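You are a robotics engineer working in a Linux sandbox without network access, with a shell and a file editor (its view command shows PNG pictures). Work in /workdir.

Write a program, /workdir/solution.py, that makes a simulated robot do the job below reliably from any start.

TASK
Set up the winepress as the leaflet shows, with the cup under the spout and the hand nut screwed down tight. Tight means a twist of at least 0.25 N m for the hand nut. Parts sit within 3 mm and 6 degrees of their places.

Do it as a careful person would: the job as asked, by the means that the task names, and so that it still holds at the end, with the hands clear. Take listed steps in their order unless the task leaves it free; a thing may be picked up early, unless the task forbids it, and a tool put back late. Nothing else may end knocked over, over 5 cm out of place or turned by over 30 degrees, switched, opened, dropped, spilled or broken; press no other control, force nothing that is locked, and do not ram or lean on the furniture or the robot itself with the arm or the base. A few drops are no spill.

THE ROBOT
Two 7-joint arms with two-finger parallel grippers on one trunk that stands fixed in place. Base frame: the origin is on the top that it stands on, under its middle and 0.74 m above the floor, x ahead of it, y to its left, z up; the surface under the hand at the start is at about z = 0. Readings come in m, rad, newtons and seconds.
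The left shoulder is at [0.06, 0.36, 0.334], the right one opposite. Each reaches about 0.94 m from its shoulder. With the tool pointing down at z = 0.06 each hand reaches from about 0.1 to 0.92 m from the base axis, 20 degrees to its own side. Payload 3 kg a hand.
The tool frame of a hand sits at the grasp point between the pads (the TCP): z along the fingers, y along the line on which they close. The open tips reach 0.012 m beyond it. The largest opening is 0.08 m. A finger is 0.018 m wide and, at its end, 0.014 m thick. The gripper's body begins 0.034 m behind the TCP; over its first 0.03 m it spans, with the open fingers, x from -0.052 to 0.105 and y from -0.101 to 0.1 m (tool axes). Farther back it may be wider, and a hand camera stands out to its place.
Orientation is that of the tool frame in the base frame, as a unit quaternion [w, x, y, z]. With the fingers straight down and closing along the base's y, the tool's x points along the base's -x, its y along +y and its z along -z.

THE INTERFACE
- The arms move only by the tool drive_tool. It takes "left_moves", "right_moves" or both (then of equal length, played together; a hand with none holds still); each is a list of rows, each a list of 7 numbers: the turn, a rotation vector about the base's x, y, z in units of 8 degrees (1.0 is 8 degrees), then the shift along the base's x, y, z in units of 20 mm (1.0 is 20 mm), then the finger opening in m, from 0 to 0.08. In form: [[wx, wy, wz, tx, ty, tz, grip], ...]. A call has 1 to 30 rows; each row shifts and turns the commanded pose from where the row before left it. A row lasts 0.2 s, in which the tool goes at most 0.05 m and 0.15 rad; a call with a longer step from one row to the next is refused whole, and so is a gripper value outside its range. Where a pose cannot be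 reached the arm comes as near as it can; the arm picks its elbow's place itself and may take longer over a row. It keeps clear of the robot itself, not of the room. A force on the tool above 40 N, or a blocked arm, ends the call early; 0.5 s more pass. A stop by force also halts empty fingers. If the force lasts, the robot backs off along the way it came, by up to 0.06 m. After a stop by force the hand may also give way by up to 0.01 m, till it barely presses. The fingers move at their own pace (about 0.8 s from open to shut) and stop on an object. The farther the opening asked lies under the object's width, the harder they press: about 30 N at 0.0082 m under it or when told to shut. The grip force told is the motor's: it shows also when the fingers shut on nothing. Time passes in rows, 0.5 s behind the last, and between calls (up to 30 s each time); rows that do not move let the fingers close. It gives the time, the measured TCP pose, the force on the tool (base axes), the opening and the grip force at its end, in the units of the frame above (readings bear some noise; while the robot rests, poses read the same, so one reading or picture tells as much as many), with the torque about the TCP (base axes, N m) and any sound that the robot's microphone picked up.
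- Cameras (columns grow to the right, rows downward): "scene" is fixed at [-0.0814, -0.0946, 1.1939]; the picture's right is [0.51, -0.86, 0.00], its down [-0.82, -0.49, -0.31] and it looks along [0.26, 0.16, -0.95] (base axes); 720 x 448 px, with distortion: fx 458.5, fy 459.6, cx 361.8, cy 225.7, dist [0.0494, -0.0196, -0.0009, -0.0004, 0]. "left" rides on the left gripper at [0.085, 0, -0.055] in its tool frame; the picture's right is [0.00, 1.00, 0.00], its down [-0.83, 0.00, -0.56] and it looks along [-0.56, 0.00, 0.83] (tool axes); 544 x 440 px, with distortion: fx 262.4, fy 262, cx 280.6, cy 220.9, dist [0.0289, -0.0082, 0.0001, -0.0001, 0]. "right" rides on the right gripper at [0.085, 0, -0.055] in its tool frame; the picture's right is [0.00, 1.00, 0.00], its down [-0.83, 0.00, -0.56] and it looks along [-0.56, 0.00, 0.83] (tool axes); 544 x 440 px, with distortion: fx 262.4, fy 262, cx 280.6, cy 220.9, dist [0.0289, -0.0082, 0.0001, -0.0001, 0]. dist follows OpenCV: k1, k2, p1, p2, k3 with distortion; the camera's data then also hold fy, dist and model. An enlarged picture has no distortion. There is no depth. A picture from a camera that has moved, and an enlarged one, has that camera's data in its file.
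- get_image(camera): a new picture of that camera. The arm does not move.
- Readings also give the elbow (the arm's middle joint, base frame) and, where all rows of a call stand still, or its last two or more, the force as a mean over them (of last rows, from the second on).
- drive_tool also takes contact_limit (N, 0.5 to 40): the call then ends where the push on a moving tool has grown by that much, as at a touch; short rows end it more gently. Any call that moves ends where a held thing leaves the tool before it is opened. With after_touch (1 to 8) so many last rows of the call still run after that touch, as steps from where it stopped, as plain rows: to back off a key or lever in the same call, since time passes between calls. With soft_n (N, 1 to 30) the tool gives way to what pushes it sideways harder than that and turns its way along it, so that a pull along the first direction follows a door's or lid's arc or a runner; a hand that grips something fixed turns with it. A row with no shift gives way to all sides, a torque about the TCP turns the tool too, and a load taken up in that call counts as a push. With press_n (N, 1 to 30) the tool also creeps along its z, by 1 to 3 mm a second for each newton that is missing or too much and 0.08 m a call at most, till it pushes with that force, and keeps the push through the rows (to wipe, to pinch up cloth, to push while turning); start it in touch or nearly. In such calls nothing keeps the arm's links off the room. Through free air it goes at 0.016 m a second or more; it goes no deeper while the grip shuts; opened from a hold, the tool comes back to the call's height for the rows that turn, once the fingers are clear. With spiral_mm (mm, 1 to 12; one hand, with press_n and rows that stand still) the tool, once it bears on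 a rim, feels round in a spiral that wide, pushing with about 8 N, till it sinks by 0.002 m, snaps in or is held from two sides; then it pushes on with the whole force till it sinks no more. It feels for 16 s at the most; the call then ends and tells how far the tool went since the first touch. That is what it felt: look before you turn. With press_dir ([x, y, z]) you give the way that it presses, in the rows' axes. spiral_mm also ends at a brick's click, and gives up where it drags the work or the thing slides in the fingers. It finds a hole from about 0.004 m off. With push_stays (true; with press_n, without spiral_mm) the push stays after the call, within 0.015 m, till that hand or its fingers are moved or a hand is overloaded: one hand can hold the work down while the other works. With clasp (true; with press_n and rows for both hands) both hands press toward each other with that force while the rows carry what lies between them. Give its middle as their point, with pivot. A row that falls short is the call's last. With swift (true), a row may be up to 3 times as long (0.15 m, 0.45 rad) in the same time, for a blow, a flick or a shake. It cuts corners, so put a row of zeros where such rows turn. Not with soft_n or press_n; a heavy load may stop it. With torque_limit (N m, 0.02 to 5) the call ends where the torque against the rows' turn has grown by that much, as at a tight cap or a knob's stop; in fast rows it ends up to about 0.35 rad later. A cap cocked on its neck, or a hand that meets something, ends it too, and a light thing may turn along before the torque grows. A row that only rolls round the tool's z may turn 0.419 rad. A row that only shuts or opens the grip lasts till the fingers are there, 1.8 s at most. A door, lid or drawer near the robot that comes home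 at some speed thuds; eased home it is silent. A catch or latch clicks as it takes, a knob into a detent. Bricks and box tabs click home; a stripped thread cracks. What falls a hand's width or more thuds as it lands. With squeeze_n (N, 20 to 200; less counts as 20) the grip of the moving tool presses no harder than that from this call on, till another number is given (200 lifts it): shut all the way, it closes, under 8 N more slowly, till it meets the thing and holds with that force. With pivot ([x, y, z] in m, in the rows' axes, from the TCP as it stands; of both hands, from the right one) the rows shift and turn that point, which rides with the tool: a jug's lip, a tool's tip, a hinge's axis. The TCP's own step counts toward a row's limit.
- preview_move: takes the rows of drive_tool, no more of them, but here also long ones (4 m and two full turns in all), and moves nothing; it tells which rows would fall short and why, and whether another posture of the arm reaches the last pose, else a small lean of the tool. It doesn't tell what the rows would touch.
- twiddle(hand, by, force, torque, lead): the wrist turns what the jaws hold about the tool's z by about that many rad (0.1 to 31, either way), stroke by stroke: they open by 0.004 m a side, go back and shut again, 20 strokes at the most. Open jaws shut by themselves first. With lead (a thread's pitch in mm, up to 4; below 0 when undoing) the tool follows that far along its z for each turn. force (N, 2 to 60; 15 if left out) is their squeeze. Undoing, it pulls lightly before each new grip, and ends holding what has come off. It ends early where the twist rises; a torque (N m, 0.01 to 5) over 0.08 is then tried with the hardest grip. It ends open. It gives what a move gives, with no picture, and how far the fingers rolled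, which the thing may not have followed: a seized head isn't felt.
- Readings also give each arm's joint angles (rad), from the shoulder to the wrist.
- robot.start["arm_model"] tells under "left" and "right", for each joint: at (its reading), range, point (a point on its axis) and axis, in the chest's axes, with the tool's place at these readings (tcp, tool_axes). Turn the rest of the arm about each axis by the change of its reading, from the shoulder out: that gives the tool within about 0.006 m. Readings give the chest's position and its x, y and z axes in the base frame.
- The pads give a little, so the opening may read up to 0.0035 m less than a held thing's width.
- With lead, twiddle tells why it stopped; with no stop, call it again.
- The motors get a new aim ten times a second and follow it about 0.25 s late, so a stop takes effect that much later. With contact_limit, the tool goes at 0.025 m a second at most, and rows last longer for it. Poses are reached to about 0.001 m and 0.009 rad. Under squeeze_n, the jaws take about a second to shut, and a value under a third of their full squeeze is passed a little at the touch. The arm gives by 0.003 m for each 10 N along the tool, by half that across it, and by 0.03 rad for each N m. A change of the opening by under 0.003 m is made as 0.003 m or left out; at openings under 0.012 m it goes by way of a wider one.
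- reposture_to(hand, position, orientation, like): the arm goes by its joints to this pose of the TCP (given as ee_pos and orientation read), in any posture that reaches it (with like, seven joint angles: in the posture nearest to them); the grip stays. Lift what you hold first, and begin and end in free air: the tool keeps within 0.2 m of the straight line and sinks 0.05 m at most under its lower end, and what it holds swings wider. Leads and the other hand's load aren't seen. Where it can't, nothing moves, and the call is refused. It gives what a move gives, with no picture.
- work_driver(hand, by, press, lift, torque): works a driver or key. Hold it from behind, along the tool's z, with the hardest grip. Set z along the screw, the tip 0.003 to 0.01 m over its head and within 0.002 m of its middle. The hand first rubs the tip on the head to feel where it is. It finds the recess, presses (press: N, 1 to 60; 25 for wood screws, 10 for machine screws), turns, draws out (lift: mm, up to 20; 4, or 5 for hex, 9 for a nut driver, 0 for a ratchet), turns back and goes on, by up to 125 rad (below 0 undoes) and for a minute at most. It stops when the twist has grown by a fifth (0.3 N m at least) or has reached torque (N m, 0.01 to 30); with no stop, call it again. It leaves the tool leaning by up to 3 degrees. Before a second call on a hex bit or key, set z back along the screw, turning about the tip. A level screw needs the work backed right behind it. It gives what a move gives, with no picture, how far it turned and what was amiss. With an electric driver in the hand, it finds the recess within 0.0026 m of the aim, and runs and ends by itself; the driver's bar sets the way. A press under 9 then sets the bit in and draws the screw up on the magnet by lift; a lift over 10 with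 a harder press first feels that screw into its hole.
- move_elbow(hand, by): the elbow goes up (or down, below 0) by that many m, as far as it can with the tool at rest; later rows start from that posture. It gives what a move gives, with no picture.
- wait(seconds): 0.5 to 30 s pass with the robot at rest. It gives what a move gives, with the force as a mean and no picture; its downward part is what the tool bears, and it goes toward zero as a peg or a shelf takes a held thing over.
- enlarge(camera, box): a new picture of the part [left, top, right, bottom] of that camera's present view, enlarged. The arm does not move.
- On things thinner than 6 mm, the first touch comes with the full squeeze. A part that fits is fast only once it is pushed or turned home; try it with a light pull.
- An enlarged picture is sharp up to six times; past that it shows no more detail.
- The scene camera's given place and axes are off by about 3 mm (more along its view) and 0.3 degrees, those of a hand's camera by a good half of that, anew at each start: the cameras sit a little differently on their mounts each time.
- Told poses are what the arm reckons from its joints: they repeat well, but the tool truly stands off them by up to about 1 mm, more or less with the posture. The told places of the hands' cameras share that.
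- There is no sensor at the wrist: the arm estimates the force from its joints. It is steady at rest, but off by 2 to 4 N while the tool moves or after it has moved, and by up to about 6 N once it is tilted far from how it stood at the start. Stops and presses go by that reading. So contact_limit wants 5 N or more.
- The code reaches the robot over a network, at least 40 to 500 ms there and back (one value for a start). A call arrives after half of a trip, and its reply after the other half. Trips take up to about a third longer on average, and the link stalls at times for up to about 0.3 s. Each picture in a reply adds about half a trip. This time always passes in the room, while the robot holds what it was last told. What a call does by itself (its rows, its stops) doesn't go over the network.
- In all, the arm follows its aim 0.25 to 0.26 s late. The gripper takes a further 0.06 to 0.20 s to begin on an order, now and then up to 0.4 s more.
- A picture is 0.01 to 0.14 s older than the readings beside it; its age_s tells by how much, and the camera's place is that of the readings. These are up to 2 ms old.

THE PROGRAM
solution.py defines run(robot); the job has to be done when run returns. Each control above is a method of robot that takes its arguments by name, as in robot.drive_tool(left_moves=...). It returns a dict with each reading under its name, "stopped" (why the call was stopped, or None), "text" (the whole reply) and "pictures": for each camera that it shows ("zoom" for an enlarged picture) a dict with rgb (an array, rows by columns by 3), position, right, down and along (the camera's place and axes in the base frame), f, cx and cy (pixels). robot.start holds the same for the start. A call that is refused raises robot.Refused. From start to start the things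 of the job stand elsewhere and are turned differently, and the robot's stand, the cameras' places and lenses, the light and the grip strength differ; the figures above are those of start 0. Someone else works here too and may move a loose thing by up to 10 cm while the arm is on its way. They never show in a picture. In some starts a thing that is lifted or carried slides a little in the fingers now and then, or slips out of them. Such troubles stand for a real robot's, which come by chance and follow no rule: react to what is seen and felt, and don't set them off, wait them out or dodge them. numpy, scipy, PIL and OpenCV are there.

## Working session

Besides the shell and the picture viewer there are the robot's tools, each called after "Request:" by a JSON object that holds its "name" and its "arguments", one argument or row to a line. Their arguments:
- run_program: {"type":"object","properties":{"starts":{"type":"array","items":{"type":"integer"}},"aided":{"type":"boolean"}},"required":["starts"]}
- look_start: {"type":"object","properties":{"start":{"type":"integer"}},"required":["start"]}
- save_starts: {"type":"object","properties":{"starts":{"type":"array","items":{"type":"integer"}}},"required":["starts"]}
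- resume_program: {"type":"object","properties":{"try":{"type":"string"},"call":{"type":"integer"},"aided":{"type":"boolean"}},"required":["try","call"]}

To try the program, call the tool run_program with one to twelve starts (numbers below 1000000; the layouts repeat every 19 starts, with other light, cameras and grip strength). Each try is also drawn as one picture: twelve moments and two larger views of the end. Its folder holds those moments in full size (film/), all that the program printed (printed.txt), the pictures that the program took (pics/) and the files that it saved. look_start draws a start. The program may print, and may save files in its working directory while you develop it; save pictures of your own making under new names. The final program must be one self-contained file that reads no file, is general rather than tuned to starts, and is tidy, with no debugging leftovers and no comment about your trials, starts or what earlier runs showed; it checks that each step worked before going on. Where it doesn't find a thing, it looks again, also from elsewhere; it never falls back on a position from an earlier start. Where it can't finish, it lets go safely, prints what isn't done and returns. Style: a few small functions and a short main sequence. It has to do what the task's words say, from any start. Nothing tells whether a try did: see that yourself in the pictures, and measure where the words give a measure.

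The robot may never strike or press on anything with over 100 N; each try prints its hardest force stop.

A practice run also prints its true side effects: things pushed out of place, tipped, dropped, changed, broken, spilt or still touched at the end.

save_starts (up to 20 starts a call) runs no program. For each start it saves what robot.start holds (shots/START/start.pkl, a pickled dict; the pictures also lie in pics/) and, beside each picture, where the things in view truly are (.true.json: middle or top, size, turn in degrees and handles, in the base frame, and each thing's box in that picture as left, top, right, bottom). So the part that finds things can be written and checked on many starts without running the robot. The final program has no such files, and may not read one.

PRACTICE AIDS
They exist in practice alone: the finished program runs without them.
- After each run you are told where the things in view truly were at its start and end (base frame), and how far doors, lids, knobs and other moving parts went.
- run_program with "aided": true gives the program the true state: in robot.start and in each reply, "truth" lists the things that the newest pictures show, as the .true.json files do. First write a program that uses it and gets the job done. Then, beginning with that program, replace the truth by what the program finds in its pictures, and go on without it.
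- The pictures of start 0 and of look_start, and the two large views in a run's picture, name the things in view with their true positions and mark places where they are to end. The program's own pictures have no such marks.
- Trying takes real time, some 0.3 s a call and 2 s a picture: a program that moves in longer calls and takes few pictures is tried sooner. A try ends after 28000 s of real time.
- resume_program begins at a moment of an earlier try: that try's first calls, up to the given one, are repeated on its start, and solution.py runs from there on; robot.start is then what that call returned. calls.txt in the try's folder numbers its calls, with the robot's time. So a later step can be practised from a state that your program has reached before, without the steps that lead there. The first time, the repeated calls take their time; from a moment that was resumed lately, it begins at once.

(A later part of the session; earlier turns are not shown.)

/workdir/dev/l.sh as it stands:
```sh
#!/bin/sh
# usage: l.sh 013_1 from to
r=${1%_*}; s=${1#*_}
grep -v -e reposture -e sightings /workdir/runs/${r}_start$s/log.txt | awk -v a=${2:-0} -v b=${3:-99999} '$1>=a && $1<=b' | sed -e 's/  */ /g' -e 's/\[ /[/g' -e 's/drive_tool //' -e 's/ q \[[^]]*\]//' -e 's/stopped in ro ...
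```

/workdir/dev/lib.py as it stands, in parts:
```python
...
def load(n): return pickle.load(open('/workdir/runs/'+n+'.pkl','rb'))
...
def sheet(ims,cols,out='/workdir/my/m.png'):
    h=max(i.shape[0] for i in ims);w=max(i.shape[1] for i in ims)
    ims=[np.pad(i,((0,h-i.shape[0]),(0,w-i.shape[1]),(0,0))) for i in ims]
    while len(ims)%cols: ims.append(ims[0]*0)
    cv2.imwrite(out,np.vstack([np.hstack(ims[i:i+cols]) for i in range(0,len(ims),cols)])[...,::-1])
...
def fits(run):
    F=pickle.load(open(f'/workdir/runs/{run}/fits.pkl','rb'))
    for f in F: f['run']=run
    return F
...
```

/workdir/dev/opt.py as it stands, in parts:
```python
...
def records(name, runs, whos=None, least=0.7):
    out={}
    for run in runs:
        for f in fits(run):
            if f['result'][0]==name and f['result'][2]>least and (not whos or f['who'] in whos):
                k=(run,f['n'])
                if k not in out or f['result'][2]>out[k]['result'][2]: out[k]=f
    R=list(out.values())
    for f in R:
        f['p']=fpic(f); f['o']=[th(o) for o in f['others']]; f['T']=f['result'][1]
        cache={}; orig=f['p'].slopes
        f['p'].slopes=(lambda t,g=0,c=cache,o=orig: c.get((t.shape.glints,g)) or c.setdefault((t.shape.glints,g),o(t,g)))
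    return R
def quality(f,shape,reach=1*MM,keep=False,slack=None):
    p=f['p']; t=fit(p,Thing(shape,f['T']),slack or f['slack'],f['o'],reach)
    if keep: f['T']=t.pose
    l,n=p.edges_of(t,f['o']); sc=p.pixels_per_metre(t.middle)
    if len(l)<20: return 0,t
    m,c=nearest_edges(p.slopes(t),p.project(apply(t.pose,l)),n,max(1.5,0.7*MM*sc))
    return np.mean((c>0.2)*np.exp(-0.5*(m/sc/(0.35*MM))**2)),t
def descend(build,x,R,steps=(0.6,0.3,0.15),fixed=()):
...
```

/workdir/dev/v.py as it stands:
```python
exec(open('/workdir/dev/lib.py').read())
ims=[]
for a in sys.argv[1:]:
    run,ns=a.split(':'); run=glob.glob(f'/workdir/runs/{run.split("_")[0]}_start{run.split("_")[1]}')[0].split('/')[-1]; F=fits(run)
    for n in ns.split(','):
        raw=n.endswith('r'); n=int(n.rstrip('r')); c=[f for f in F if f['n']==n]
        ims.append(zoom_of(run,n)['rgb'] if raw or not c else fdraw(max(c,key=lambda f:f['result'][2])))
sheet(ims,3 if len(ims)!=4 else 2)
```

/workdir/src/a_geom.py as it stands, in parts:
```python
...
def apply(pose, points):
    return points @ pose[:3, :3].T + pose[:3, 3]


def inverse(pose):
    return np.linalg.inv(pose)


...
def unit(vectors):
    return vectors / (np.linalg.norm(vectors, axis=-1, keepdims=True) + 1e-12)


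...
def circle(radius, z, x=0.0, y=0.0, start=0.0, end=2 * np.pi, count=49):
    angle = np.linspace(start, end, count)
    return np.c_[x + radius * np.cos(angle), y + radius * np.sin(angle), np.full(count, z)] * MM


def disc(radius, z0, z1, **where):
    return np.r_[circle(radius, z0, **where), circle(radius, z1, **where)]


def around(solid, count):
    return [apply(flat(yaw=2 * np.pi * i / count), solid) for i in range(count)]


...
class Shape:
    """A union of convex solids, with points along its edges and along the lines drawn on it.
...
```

```bash
cd /workdir && cat my/m0.txt | cut -c1-330; pgrep -f mock.py
```

```text
0 1 ok  downs 0 calls 163 t18 
1 1 ok  downs 2 calls 195 t20 
2 1 ok  downs 0 calls 164 t18 
3 1 ok  downs 3 calls 210 t26 
4 1 ok  downs 3 calls 208 t24 
5 1 FAIL upper blocks: too many tries [[98.0, 104.0, 90.0, 0.0, -46.0], [105.0, -161.0, 90.0, 0.0, -62.0]] {'upper blocks: out of reach': 24} downs 0 calls 77 t37 
6 1 ok  downs 2 calls 200 t28 
7 1 ok  downs 0 calls 159 t18 
8 1 ok  downs 3 calls 212 t27 
9 1 ok  downs 5 calls 233 t30 
10 1 ok  downs 3 calls 207 t26 
11 1 ok  downs 0 calls 166 t18 
5718
```

```bash
cd /workdir && grep -h -A0 -e SLIP -e "REFUSED.*slipped" runs/01[56]_start*/log.txt | sed -e 's/  */ /g' | cut -c1-150; grep -n "too high" runs/016_start10/log.txt | head; dev/l.sh 016_10 135 185 160 | grep -v "fit load"
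```

```text
 128 226.9 REFUSED drive_tool the half board slipped out of the right hand
--
 145 260.1 REFUSED drive_tool the half board slipped out of the left hand
--
 307 529.1 REFUSED drive_tool the pressure plate slipped out of the left hand
--
 215 380.3 REFUSED drive_tool the block slipped out of the right hand
--
 229 410.8 REFUSED drive_tool the block slipped out of the right hand
283: 169  272.1    ! place the half board was stopped 22 mm too high
399: 237  383.1    ! place the half board was stopped 22 mm too high
135 load [33.6 -0. 27.5 -179.8 -0.1 -90. ] truth-est [-1. 1.3 0.1] yaw -87.0 tilt 1
135 > set_down right
140 load [33.4 0. 27.7 179.9 -0.2 -90. ] truth-est [-0.5 1.7 1.1] yaw -120.0 tilt 0
141 . r [-0.5 0.6 -39.9] g0 [639.1 -99.4 48.1 -179.7 -0.2 150. ] w37.5 F [0.1 3.4 -2.4] 
142 . r [0. 0. -22.4] g0 [639. -99.2 26.6 -179.9 0.2 150. ] w37.5 F [0.9 2.3 1. ] 
143 . r [0. 0. 0.] g50 [639.1 -99.2 26.3 -179.9 0.4 150. ] w49.5 F [0.8 2.4 0.4] 
144 . r [-0.3 0.3 70. ] g50 [638.6 -99.2 94.8 -179.9 0.2 150. ] w49.5 F [0. 2.3 -2.6] 
144 > fetch half boards
144 > pick right 1.97
145 . r [0. 0. 0.] g38 [638.6 -99.2 94.8 -179.9 0.2 150. ] w37.5 F [0. 2.3 -2.6] 
148 fit pick HALF_BOARD 0.81 [610.3 -80.9 -0.2 0. 0. -120.1] moved [0.1 0.1 -0.2] truth-est [-0.2 1.1 0.2] yaw -120.0 tilt 0
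148 fit pick HALF_BOARD 0.85 [610.3 -80.8 -0.8 -0. 0. -120.1] moved [-0. 0. -0.6] truth-est [-0.1 1.1 0.8] yaw -120.0 tilt 0
148 fit pick HALF_BOARD 0.85 [610. -80.7 -0.4 -1.1 0.2 -120. ] moved [-0.1 0.1 -0.8] truth-est [-0. 1.1 1. ] yaw -120.0 tilt 0
149 . r [-6.3 -7.9 -22.3] g38 [658.5 -64.8 68.9 -179.9 -30.1 -120.1] w37.5 F [0.2 4. -1.8] 
150 . r [-12. -20.3 -39. ] g38 [646.2 -85.6 29.8 -179.9 -30.1 -120.1] w37.5 F [-2.5 4.7 -0.1] 
151 . r [0. 0. 0.] g0 [646.1 -85.6 29.8 -179.9 -30.1 -120.1] w13.6 F [-3.1 3.9 -0.3] 
152 . r [0.4 0.5 60.1] g0 [646.4 -85.1 89.7 -179.9 -30.1 -120.1] w13.6 F [-0.9 3.2 -2.3] 
153 load [-3.1 33.5 33.3 179.9 -30.1 -0.1] truth-est [-0.4 0.7 1.1] yaw -120.0 tilt 0
153 > place half boards right 1.23
156 load [-3.1 33.5 33.3 179.7 -30. -0.1] truth-est [0.2 1. 0.5] yaw -90.0 tilt 0
157 . r [-0.1 0.3 -91.5] g0 [447.9 63.2 204.6 -179.8 -30.2 -90.3] w13.6 F [-1.7 2.1 -2.4] 
158 load [-3. 33.6 33.1 179.6 -30. -0.1] truth-est [0.2 1.1 0.7] yaw -90.0 tilt 0
159 . r [-18.5 0.5 -2.2] g0 [428.9 62.6 202.2 -179.2 -30.1 -90.6] w13.6 F [0. 4.1 -0.4] 
160 load [-3. 33.6 33. 179.5 -30.1 -0.1] truth-est [-0.6 1.1 1.3] yaw -90.0 tilt 1
161 fit press PRESS 0.82 [395.2 48.6 -0.1 -0. -0.1 -90.1] moved [1.4 -0.7 -0.1] 
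162 . r [1.2 -0. 0.1] g0 [430.5 63.4 201.9 -179.2 -30. -90.7] w13.6 F [-0.5 3.7 -0.4] 
163 load [-3. 33.7 33. 179.4 -30.1 -0.1] truth-est [-0.6 0.6 0.5] yaw -90.0 tilt 1
164 fit press PRESS 0.82 [395.3 48.6 -0. -0. -0.1 -90.1] moved [1.5 -0.7 0. ] 
165 . r [0.4 -0.6 0.3] g0 [431. 62.4 202.9 -179.2 -30. -90.6] w13.6 F [-0.5 3.9 -1.1] 
166 load [-2.9 33.8 33. 179.4 -30.2 -0.2] truth-est [0. 1.4 1. ] yaw -90.0 tilt 1
167 fit press PRESS 0.82 [395.2 48.6 -0.3 -0. -0.1 -90.1] moved [1.5 -0.8 -0.2] 
168 . r [-1.6 0.2 -34.4] g0 [430.8 63.3 192.9 -179.5 -30.3 -90.5] w13.6 F [-3.5 1.9 0.7] STOP touch
169 . r [-1.5 -0.6 -24.8] g0 [430.6 63.3 192.6 -179.4 -30.3 -90.7] w13.6 F [-2.1 1. -0.8] STOP touch
169 ! place the half board was stopped 22 mm too high
169 > recover
170 . r [0. 0. 0.] g0 [430.5 63.3 192.6 -179.3 -30.4 -90.8] w13.6 F [-2.1 0.9 -0.9] 
171 . r [0.4 -0.8 9.9] g0 [431.5 61.7 202. -179.8 -30. -90. ] w13.6 F [-1.5 2.4 -1.5] 
172 . r [16.2 1.2 2.6] g0 [447.3 63.2 205. -179.4 -30.3 -90.7] w13.6 F [-1. 2.2 -2.4] 
173 . r [0.5 -0.2 91. ] g0 [447.7 62.8 296.1 -179.7 -29.8 -90.6] w13.6 F [-0.3 3.8 -2.6] 
174 load [-3. 33.7 33. 179.4 -30.2 -0.1] truth-est [-0.7 1.2 0.5] yaw -90.0 tilt 0
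174 > place half boards right 1.02
178 load [-3. 33.7 32.9 179.4 -30.1 -0.2] truth-est [0.3 0.4 1. ] yaw 90.0 tilt 1
179 . r [0.2 1.1 -91.9] g0 [340.3 36.3 203.9 -179.3 -29.9 89.3] w13.6 F [-0.7 0.9 -2.9] 
180 load [-3.1 33.7 33. 179.4 -30.2 -0.1] truth-est [0.7 1.1 1.6] yaw 90.0 tilt 0
181 . r [18.1 -0.4 -1.4] g0 [358.3 35.5 202.7 -179.4 -29.9 89.3] w13.6 F [-0.9 0.6 -1.7] 
182 load [-3.1 33.8 33. 179.4 -30.2 -0.2] truth-est [0.9 0.6 0.4] yaw 90.0 tilt 0
183 fit press PRESS 0.81 [394.1 49.2 -0.1 -0.1 -0.1 -90.1] moved [0.5 -0.1 -0.1] 
184 . r [0.8 0.1 -0.7] g0 [358.2 35.6 202.8 -179. -30.4 89.6] w13.6 F [-0.5 1.5 -1.5] 
185 load [-3. 33.7 32.9 179.4 -30.2 -0.2] truth-est [1. 0.6 0.7] yaw 90.0 tilt 1
```

```bash
cd /workdir && export OMP_NUM_THREADS=1 OPENBLAS_NUM_THREADS=1; cat > dev/stats.py <<'EOF'
import pickle,glob,sys,collections,numpy as np
S=collections.defaultdict(dict)
for r in sorted(sum((glob.glob(f'/workdir/runs/{a}_start*') for a in sys.argv[1:]),[])):
    for f in pickle.load(open(r+'/fits.pkl','rb')):
        k=(f['who'],f['result'][0]); key=(r.split('/')[-1].replace('start',''),f['n']); S[k][key]=max(S[k].get(key,0),f['result'][2])
for k in sorted(S):
    v=sorted(S[k].items(),key=lambda x:x[1]); a=[x[1] for x in v]
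    print(k[0][:12],k[1][:6],len(v),'med %.2f'%np.median(a),' '.join(f'{x[0][0]}:{x[0][1]}={x[1]:.2f}' for x in v[:4]) if k[0]!='scan' else np.histogram(a,np.arange(0.3,1.05,0.1))[0])
EOF
python dev/stats.py 016; grep -h -B1 -e "slipped" runs/016_start*/log.txt | grep -v -e "!" -e "^--" | sed -e 's/  */ /g' | cut -c1-150 | head
```

```text
check_seat BLOCK 27 med 0.93 016_2:173=0.84 016_2:249=0.86 016_1:270=0.87 016_10:284=0.87
check_seat CUP 11 med 0.85 016_9:97=0.72 016_10:124=0.74 016_3:93=0.80 016_6:95=0.83
check_seat HALF_B 17 med 0.96 016_2:147=0.89 016_3:127=0.92 016_1:176=0.93 016_10:258=0.95
check_seat NUT 6 med 0.91 016_10:442=0.78 016_2:326=0.90 016_1:399=0.91 016_6:379=0.92
check_seat PLATE 6 med 0.85 016_10:388=0.77 016_11:339=0.82 016_1:352=0.85 016_9:322=0.86
check_seat WASHER 6 med 0.99 016_10:413=0.97 016_11:362=0.97 016_2:300=0.98 016_6:353=0.99
look_at_load BLOCK 109 med 0.89 016_2:163=0.79 016_10:278=0.79 016_2:166=0.79 016_9:244=0.80
look_at_load CUP 76 med 0.92 016_9:121=0.14 016_9:117=0.17 016_3:74=0.54 016_13:75=0.58
look_at_load HALF_B 106 med 0.90 016_10:204=0.79 016_10:140=0.82 016_2:135=0.82 016_10:207=0.82
look_at_load NUT 23 med 0.76 016_2:310=0.47 016_2:314=0.54 016_2:319=0.62 016_2:316=0.62
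look_at_load PLATE 23 med 0.89 016_6:313=0.85 016_11:324=0.87 016_11:330=0.87 016_11:333=0.87
look_at_load WASHER 20 med 0.99 016_2:291=0.94 016_6:339=0.96 016_10:398=0.96 016_2:293=0.96
look_at_pres PRESS 214 med 0.78 016_6:87=0.59 016_2:146=0.64 016_3:126=0.65 016_2:115=0.66
pick BLOCK 33 med 0.95 016_11:231=0.05 016_6:189=0.13 016_10:265=0.85 016_1:250=0.88
pick CUP 16 med 0.84 016_10:66=0.05 016_10:95=0.42 016_9:102=0.55 016_13:70=0.66
pick HALF_B 26 med 0.92 016_1:113=0.19 016_10:148=0.85 016_10:199=0.85 016_12:91=0.85
pick NUT 6 med 0.88 016_10:421=0.82 016_2:305=0.83 016_1:381=0.88 016_6:358=0.89
pick PLATE 7 med 0.94 016_6:308=0.88 016_11:304=0.91 016_11:319=0.91 016_2:256=0.94
pick WASHER 6 med 0.99 016_10:393=0.98 016_1:357=0.99 016_6:334=0.99 016_9:328=0.99
scan BLOCK 105 med 0.52 [11 30  7  4  2 16 28]
scan CUP 45 med 0.76 [ 6  6  4  1  4 13  8]
scan HALF_B 23 med 0.91 [ 0  0  0  0  0  7 16]
scan NUT 12 med 0.86 [0 0 0 0 0 7 3]
scan PLATE 14 med 0.95 [ 0  0  0  0  0  0 13]
scan WASHER 11 med 0.93 [0 0 0 0 0 2 8]
sightings_of PRESS 80 med 0.82 016_2:28=0.74 016_3:15=0.76 016_2:32=0.76 016_2:35=0.76
tighten NUT 12 med 0.78 016_9:378=0.75 016_10:456=0.76 016_9:371=0.77 016_10:449=0.77
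 128 226.9 . r drive_tool [0. 0. 0.] g0 [184. 50.2 30.3 179.8 -30.3 -96.5] w13.4 F [ 0.5 -0.1 -0.4] q [ 1.24 0.51 0.06 2.22 -0.13 0.95 -0.05] 
 128 226.9 REFUSED drive_tool the half board slipped out of the right hand
 145 260.1 . l drive_tool [0. 0. 0.] g0 [ 171.5 41.2 30. -179.8 -30. 97.5] w13.4 F [-1.5 0.6 1. ] q [ 1.19 0.35 0.06 2.54 -0.15 0.78 -0.04] 
 145 260.1 REFUSED drive_tool the half board slipped out of the left hand
 307 529.1 . l drive_tool [0. 0. 0.] g0 [520.6 164. 20.4 180. -0.1 152.2] w35.5 F [ 0.7 0.7 -0.7] q [ 0.4 0.5 0. 2.35 -0. 0.29 -0.08] 
 307 529.1 REFUSED drive_tool the pressure plate slipped out of the left hand
 215 380.3 . r drive_tool [0. 0. 0.] g0 [ 643.6 -286.4 28.2 179.9 -0.6 162.6] w19.4 F [-0.3 -0.5 -1.7] q [ 0.13 0.63 -0. 2.04 0.02 0.48 0.42] 
 215 380.3 REFUSED drive_tool the block slipped out of the right hand
 229 410.8 . r drive_tool [0. 0. 0.] g0 [ 644.8 -286.4 29.3 179.8 -0.4 162.4] w19.4 F [-1.4 -0.8 -0.4] q [0.13 0.63 0. 2.04 0.02 0.48 0.42] 
 229 410.8 REFUSED drive_tool the block slipped out of the right hand
```

```bash
cd /workdir && export OMP_NUM_THREADS=1 OPENBLAS_NUM_THREADS=1; cat runs/016_start{1,11,13}/printed.txt | sort | uniq -c | sort -rn | head -12; grep -h -B2 "slipped" runs/016_start{1,11,13}/log.txt | grep -v -e "!" | sed -e 's/  */ /g' | cut -c1-130 | head -20; dev/l.sh 016_2 305 326 140 | grep -v "^[0-9]* \. "; python dev/v.py 016_2:305,310,314,319,326 016_10:442
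```

```text
     20 upper blocks: no free route for the left arm
      2 lower blocks: the block slipped out of the right hand
      2 half boards: no free route for the right arm
      1 upper blocks: the block is no longer where it was
      1 pressure plate: the pressure plate slipped out of the left hand
      1 half boards: the half board slipped out of the right hand
      1 half boards: the half board slipped out of the left hand
      1 half boards: the half board is no longer where it was
      1 cup under the spout: the left hand stopped 6 mm short
      1 Not done: upper blocks, pressure plate, washer, hand nut, tightening (upper blocks: too many tries)
 127 225.7 . r drive_tool [ -2.6 -23. -38.4] g38 [ 183.5 50.8 30.3 -179.9 -29.9 -96.6] w37.7 F [ 0. -0.1 0.2] q [ 1.24 0.5 0.06 2.
 128 226.9 . r drive_tool [0. 0. 0.] g0 [184. 50.2 30.3 179.8 -30.3 -96.5] w13.4 F [ 0.5 -0.1 -0.4] q [ 1.24 0.51 0.06 2.22 -0.13 
 128 226.9 REFUSED drive_tool the half board slipped out of the right hand
--
 144 258.8 . l drive_tool [ -2.4 22.2 -38.8] g38 [ 171.8 41.1 30. -180. -30. 97.6] w38.9 F [-2.2 0.2 1.1] q [ 1.19 0.35 0.06 2.54 
 145 260.1 . l drive_tool [0. 0. 0.] g0 [ 171.5 41.2 30. -179.8 -30. 97.5] w13.4 F [-1.5 0.6 1. ] q [ 1.19 0.35 0.06 2.54 -0.15 0.
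 145 260.1 REFUSED drive_tool the half board slipped out of the left hand
--
 306 527.2 . l drive_tool [ 0.1 -0.9 -45.2] g60 [ 520.7 163.9 20.4 -179.9 -0. 152.2] w60.4 F [ 0.9 1.2 -0.7] q [ 0.39 0.5 0.01 2.3
 307 529.1 . l drive_tool [0. 0. 0.] g0 [520.6 164. 20.4 180. -0.1 152.2] w35.5 F [ 0.7 0.7 -0.7] q [ 0.4 0.5 0. 2.35 -0. 0.29 -0.
 307 529.1 REFUSED drive_tool the pressure plate slipped out of the left hand
--
 214 378.4 . r drive_tool [ 0.1 -0.2 -45.5] g44 [ 643.8 -286.4 28.2 179.5 -0.1 162.6] w43.7 F [-0.3 -0.5 -1.5] q [ 0.13 0.63 -0. 2
 215 380.3 . r drive_tool [0. 0. 0.] g0 [ 643.6 -286.4 28.2 179.9 -0.6 162.6] w19.4 F [-0.3 -0.5 -1.7] q [ 0.13 0.63 -0. 2.04 0.02
 215 380.3 REFUSED drive_tool the block slipped out of the right hand
--
 228 409.5 . r drive_tool [ -0.1 0.4 -45.5] g44 [ 644.7 -286.4 29.2 179.8 -0.4 162.5] w43.3 F [-1.1 -0.9 -1.4] q [0.13 0.63 0. 2.0
 229 410.8 . r drive_tool [0. 0. 0.] g0 [ 644.8 -286.4 29.3 179.8 -0.4 162.4] w19.4 F [-1.4 -0.8 -0.4] q [0.13 0.63 0. 2.04 0.02 0
 229 410.8 REFUSED drive_tool the block slipped out of the right hand
305 fit pick NUT 0.52 [377. 406.5 -3.1 3.5 -0.9 7.2] moved [-0.9 0.2 0.1] truth-est [0.1 0.3 3.2] yaw -113.0 tilt 0
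305 fit pick NUT 0.77 [376.9 406.1 0. 3.5 -1. 6.8] moved [-0.1 -0.4 3.2] truth-est [0.2 0.6 -0. ] yaw -113.0 tilt 0
305 fit pick NUT 0.83 [377.3 405. -0.2 0.6 -1.6 6.4] moved [0.2 -0.5 -0.2] truth-est [0.1 1.1 0.2] yaw -113.0 tilt 0
310 fit load NUT 0.47 [-5. 18.4 0.1 -90.2 -0. -158.2] moved [2.2 -1.2 0.1] 
310 fit load NUT 0.40 [-7.7 20.5 -0.6 -90.1 0. -157.8] moved [1.1 -0.7 1.4] 
310 fit load NUT 0.28 [-9.2 20.3 1.3 -90. 0. -158.1] moved [0.4 -0.1 -0.7] 
310 fit load NUT 0.40 [-10.2 19.7 -0.4 -90.1 0.2 -153.4] moved [0. -0.1 -0.4] 
310 fit load NUT 0.45 [-5. 18.5 0.1 -90.2 -0.1 -158.4] moved [3.5 -1.8 0.1] 
310 fit load NUT 0.46 [-7.5 19.3 -0.3 -90.2 -0.1 -156.5] moved [1.7 -0.8 -0.3] 
310 load [-5. -0.1 18.4 179.8 21.8 -180. ] truth-est [0.8 1.5 -0.8] yaw -114.0 tilt 1
310 > place hand nut left 1.99
314 fit load NUT 0.52 [-6.3 18.9 0.1 -90.4 -0.1 -158.1] moved [0.3 -0.3 -0. ] 
314 fit load NUT 0.49 [-7. 19.9 -0.2 -90.4 0.2 -158.3] moved [1.2 -0.9 1.7] 
314 fit load NUT 0.41 [-7.2 19.5 1. -90.3 -0. -158.1] moved [1.7 -0.5 -1.1] 
314 fit load NUT 0.52 [-6.3 18.9 0.1 -90.4 -0.1 -158. ] moved [1.7 -1. -0. ] 
314 fit load NUT 0.52 [-6.7 18.8 0.1 -90.3 0.1 -156.8] moved [2.3 -0.9 -0.1] 
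314 fit load NUT 0.54 [-6.5 18.8 0.1 -90.3 -0. -157.4] moved [2. -1. -0.] 
314 load [-6.3 -0.1 18.9 179.7 21.9 -179.9] truth-est [-0.1 1.4 -0.1] yaw -151.0 tilt 3
316 fit load NUT 0.60 [-5.2 18.5 0.2 -90.5 -0.2 -158.2] moved [1. -0.4 0.1] 
316 fit load NUT 0.52 [-7. 19.9 -0.2 -90.5 -0. -158.2] moved [2.5 -1.4 1.6] 
316 fit load NUT 0.47 [-6.4 19.1 0.8 -90.6 0.1 -158.3] moved [3.9 -1.4 -1.4] 
316 fit load NUT 0.60 [-4.7 18.6 0.4 -90.7 -0.1 -159.5] moved [0.9 -0.5 0.2] 
316 fit load NUT 0.62 [-4.9 18.5 0.4 -90.7 -0.1 -159. ] moved [1.2 -0.5 0.2] 
316 fit load NUT 0.59 [-5.3 18.5 0.3 -90.6 -0.1 -158.3] moved [1.4 -0.3 0.1] 
316 load [-5.2 -0.2 18.5 179.5 21.8 -179.8] truth-est [0.5 1.6 -1.1] yaw -151.0 tilt 3
317 fit press PRESS 0.77 [394.4 48. 0. 0.1 -0.1 -89.9] moved [-0.7 -1.1 -0. ] 
319 fit load NUT 0.60 [-5.1 18.4 0.3 -90.8 -0.3 -158.4] moved [0.1 -0. 0. ] 
319 fit load NUT 0.62 [-5.2 18.5 0.3 -90.7 -0.2 -158.4] moved [0. 0.8 2. ] 
319 fit load NUT 0.49 [-6.1 19. 0.8 -90.8 -0. -158.4] moved [3.1 -1.1 -1.5] 
319 fit load NUT 0.61 [-4.7 18.5 0.5 -90.9 -0.3 -159.3] moved [-0.1 -0.1 0.1] 
319 fit load NUT 0.61 [-5. 18.5 0.4 -90.9 -0.3 -158.9] moved [3.5 -1.4 0.1] 
319 fit load NUT 0.61 [-4.8 18.5 0.5 -90.9 -0.3 -159.2] moved [0.2 -0. 0.1] 
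319 load [-5.2 -0.3 18.5 179.4 21.6 -179.8] truth-est [0.5 1.4 -1.1] yaw -151.0 tilt 3
320 fit press PRESS 0.77 [394.7 48. -0.1 0.1 -0.1 -89.9] moved [-0.3 -1.1 -0.1] 
325 fit press PRESS 0.70 [394.6 48. 0.1 0.1 -0. -89.9] moved [-0.4 -1.2 0.1] 
326 fit check_seat NUT 0.90 [394.5 48.5 238.7 -0. -0.4 -29.4] moved [-0. 0.3 0.6] truth-est [0.6 1.5 -0.7] yaw -150.0 tilt 0
326 > tighten
```

View /workdir/my/m.png

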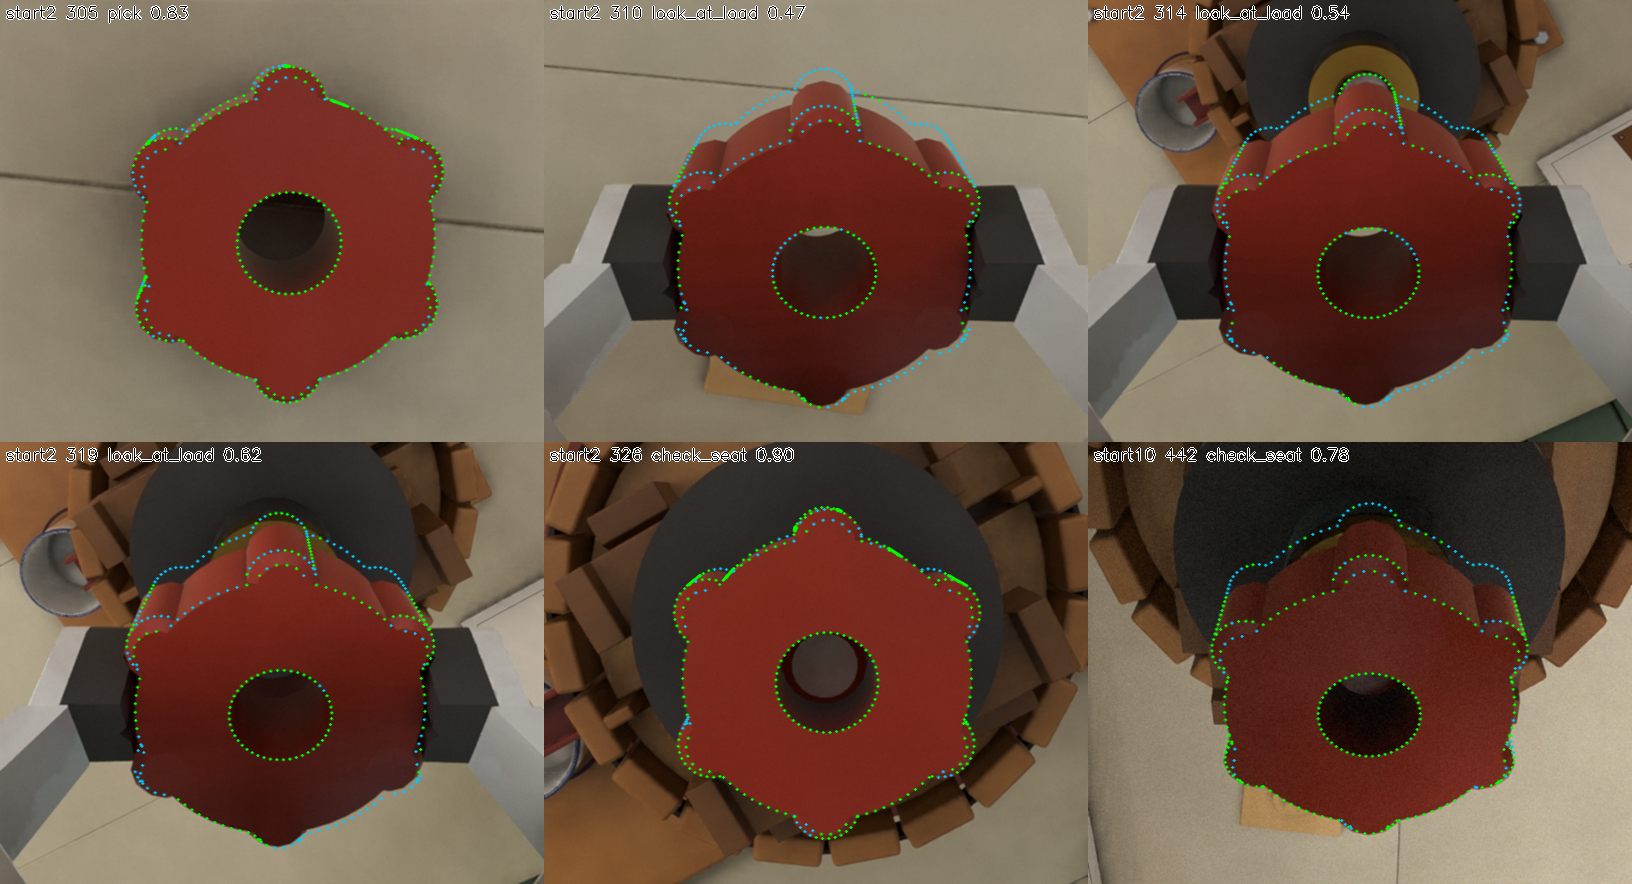

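```bash
cd /workdir && export OMP_NUM_THREADS=1 OPENBLAS_NUM_THREADS=1; cat > dev/t28.py <<'EOF'
exec(open('dev/opt.py').read())
runs=[r.split('/')[-1] for r in sorted(glob.glob('runs/016_start*'))]
R=records('NUT',runs,least=0.45)
el=lambda f: np.degrees(np.arcsin(unit(apply(inverse(f['T']),f['p'].eye))[2]))
R.sort(key=el); print([(f['who'][:5],round(el(f))) for f in R][:30])
sc=[f for f in R if f['who']=='scan'][:2]; ot=[f for f in R if f['who']!='scan'][:2]
sheet([f['p'].rgb.astype(np.uint8) for f in sc+ot],4)
R=[f for f in R if f['who']!='scan'][::3]
def build(z0,r,lx,lr,lt,ch,hole):
    return Shape([disc(r, z0, 24), *around(np.r_[disc(lr, z0+ch, 24-ch, x=lx, count=17), disc(lt, z0, 24, x=lx, count=17)], 6)],[circle(hole, 24)])
for z0 in (0,4,6,7,8,9,10):
    s=build(z0,24,22.6,5.8,4.2,2,8.5); print(z0,np.mean([quality(f,s)[0] for f in R]))
descend(build,[7,24,22.6,5.8,4.2,2,8.5],R,steps=(0.6,0.3))
EOF
python dev/t28.py
```

```text
[('look_', 39), ('look_', 40), ('look_', 40), ('look_', 40), ('tight', 58), ('tight', 58), ('tight', 58), ('tight', 58), ('tight', 58), ('scan', 58), ('tight', 58), ('tight', 59), ('tight', 59), ('check', 59), ('tight', 59), ('tight', 59), ('look_', 59), ('tight', 59), ('pick', 60), ('look_', 60), ('look_', 60), ('tight', 60), ('look_', 60), ('look_', 60), ('look_', 60), ('look_', 60), ('look_', 60), ('look_', 60), ('look_', 61), ('look_', 61)]Traceback (most recent call last):
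  File "/workdir/dev/t28.py", line 12, in <module>
    s=build(z0,24,22.6,5.8,4.2,2,8.5); print(z0,np.mean([quality(f,s)[0] for f in R]))
                                                         ~~~~~~~^^^^^
  File "<string>", line 16, in quality
  File "/workdir/src/b_vis.py", line 175, in fit
    slopes, scale = picture.slopes(thing), picture.pixels_per_metre(thing.middle)
                    ~~~~~~~~~~~~~~^^^^^^^
  File "<string>", line 13, in <lambda>
AttributeError: 'Shape' object has no attribute 'glints'
```

View /workdir/my/m.png

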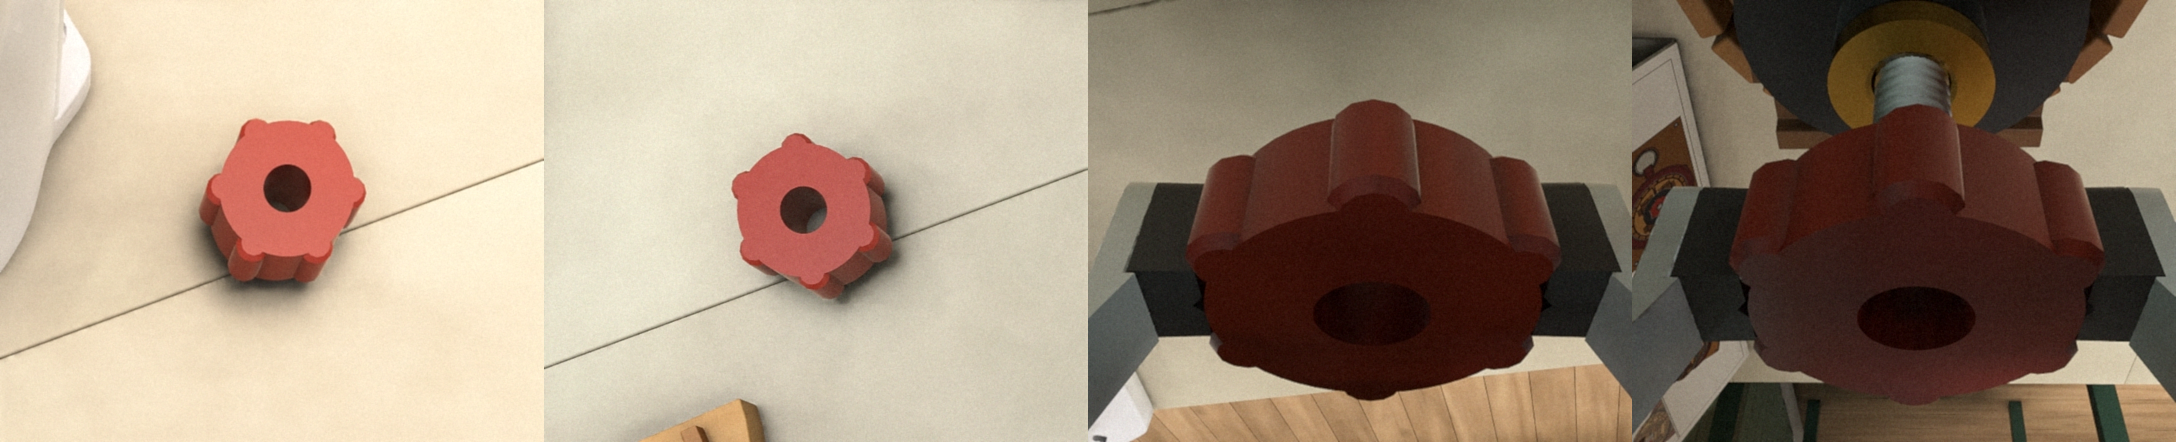

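```bash
cd /workdir && export OMP_NUM_THREADS=1 OPENBLAS_NUM_THREADS=1; sed -i 's/t.shape.glints/t.shape.rim/g' dev/opt.py; python dev/t28.py | tail -12; tail -n +13 my/m0.txt | cut -c1-250 | grep -v " ok  "
```

```text
[('look_', 39), ('look_', 40), ('look_', 40), ('look_', 40), ('tight', 58), ('tight', 58), ('tight', 58), ('tight', 58), ('tight', 58), ('scan', 58), ('tight', 58), ('tight', 59), ('tight', 59), ('check', 59), ('tight', 59), ('tight', 59), ('look_', 59), ('tight', 59), ('pick', 60), ('look_', 60), ('look_', 60), ('tight', 60), ('look_', 60), ('look_', 60), ('look_', 60), ('look_', 60), ('look_', 60), ('look_', 60), ('look_', 61), ('look_', 61)]
0 0.7706344187408205
4 0.7851563996117614
6 0.8109551994255924
7 0.8641236370100217
8 0.8706987988099093
9 0.8263353521983237
10 0.7962586503608077
0.6 [ 7.6 24.  22.6  5.8  4.2  1.4  8.5] 0.8846
0.6 [ 8.2 24.  22.6  5.8  4.2  1.4  8.5] 0.8999
0.3 [ 8.2 24.  22.6  5.8  4.2  1.7  8.5] 0.909
0.3 [ 7.9 24.  22.6  5.8  4.2  1.7  8.5] 0.9132
12 1 FAIL half boards: too many tries [[185.0, 307.0, 0.0, 0.0, 173.0]] {'half boards: out of reach': 22} downs 0 calls 30 t88 
14 1 FAIL upper blocks: too many tries [[169.0, -125.0, 90.0, 0.0, 51.0], [542.0, -345.0, 90.0, 0.0, 71.0]] {'upper blocks: out of reach': 24} downs 0 calls 76 t37 
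```

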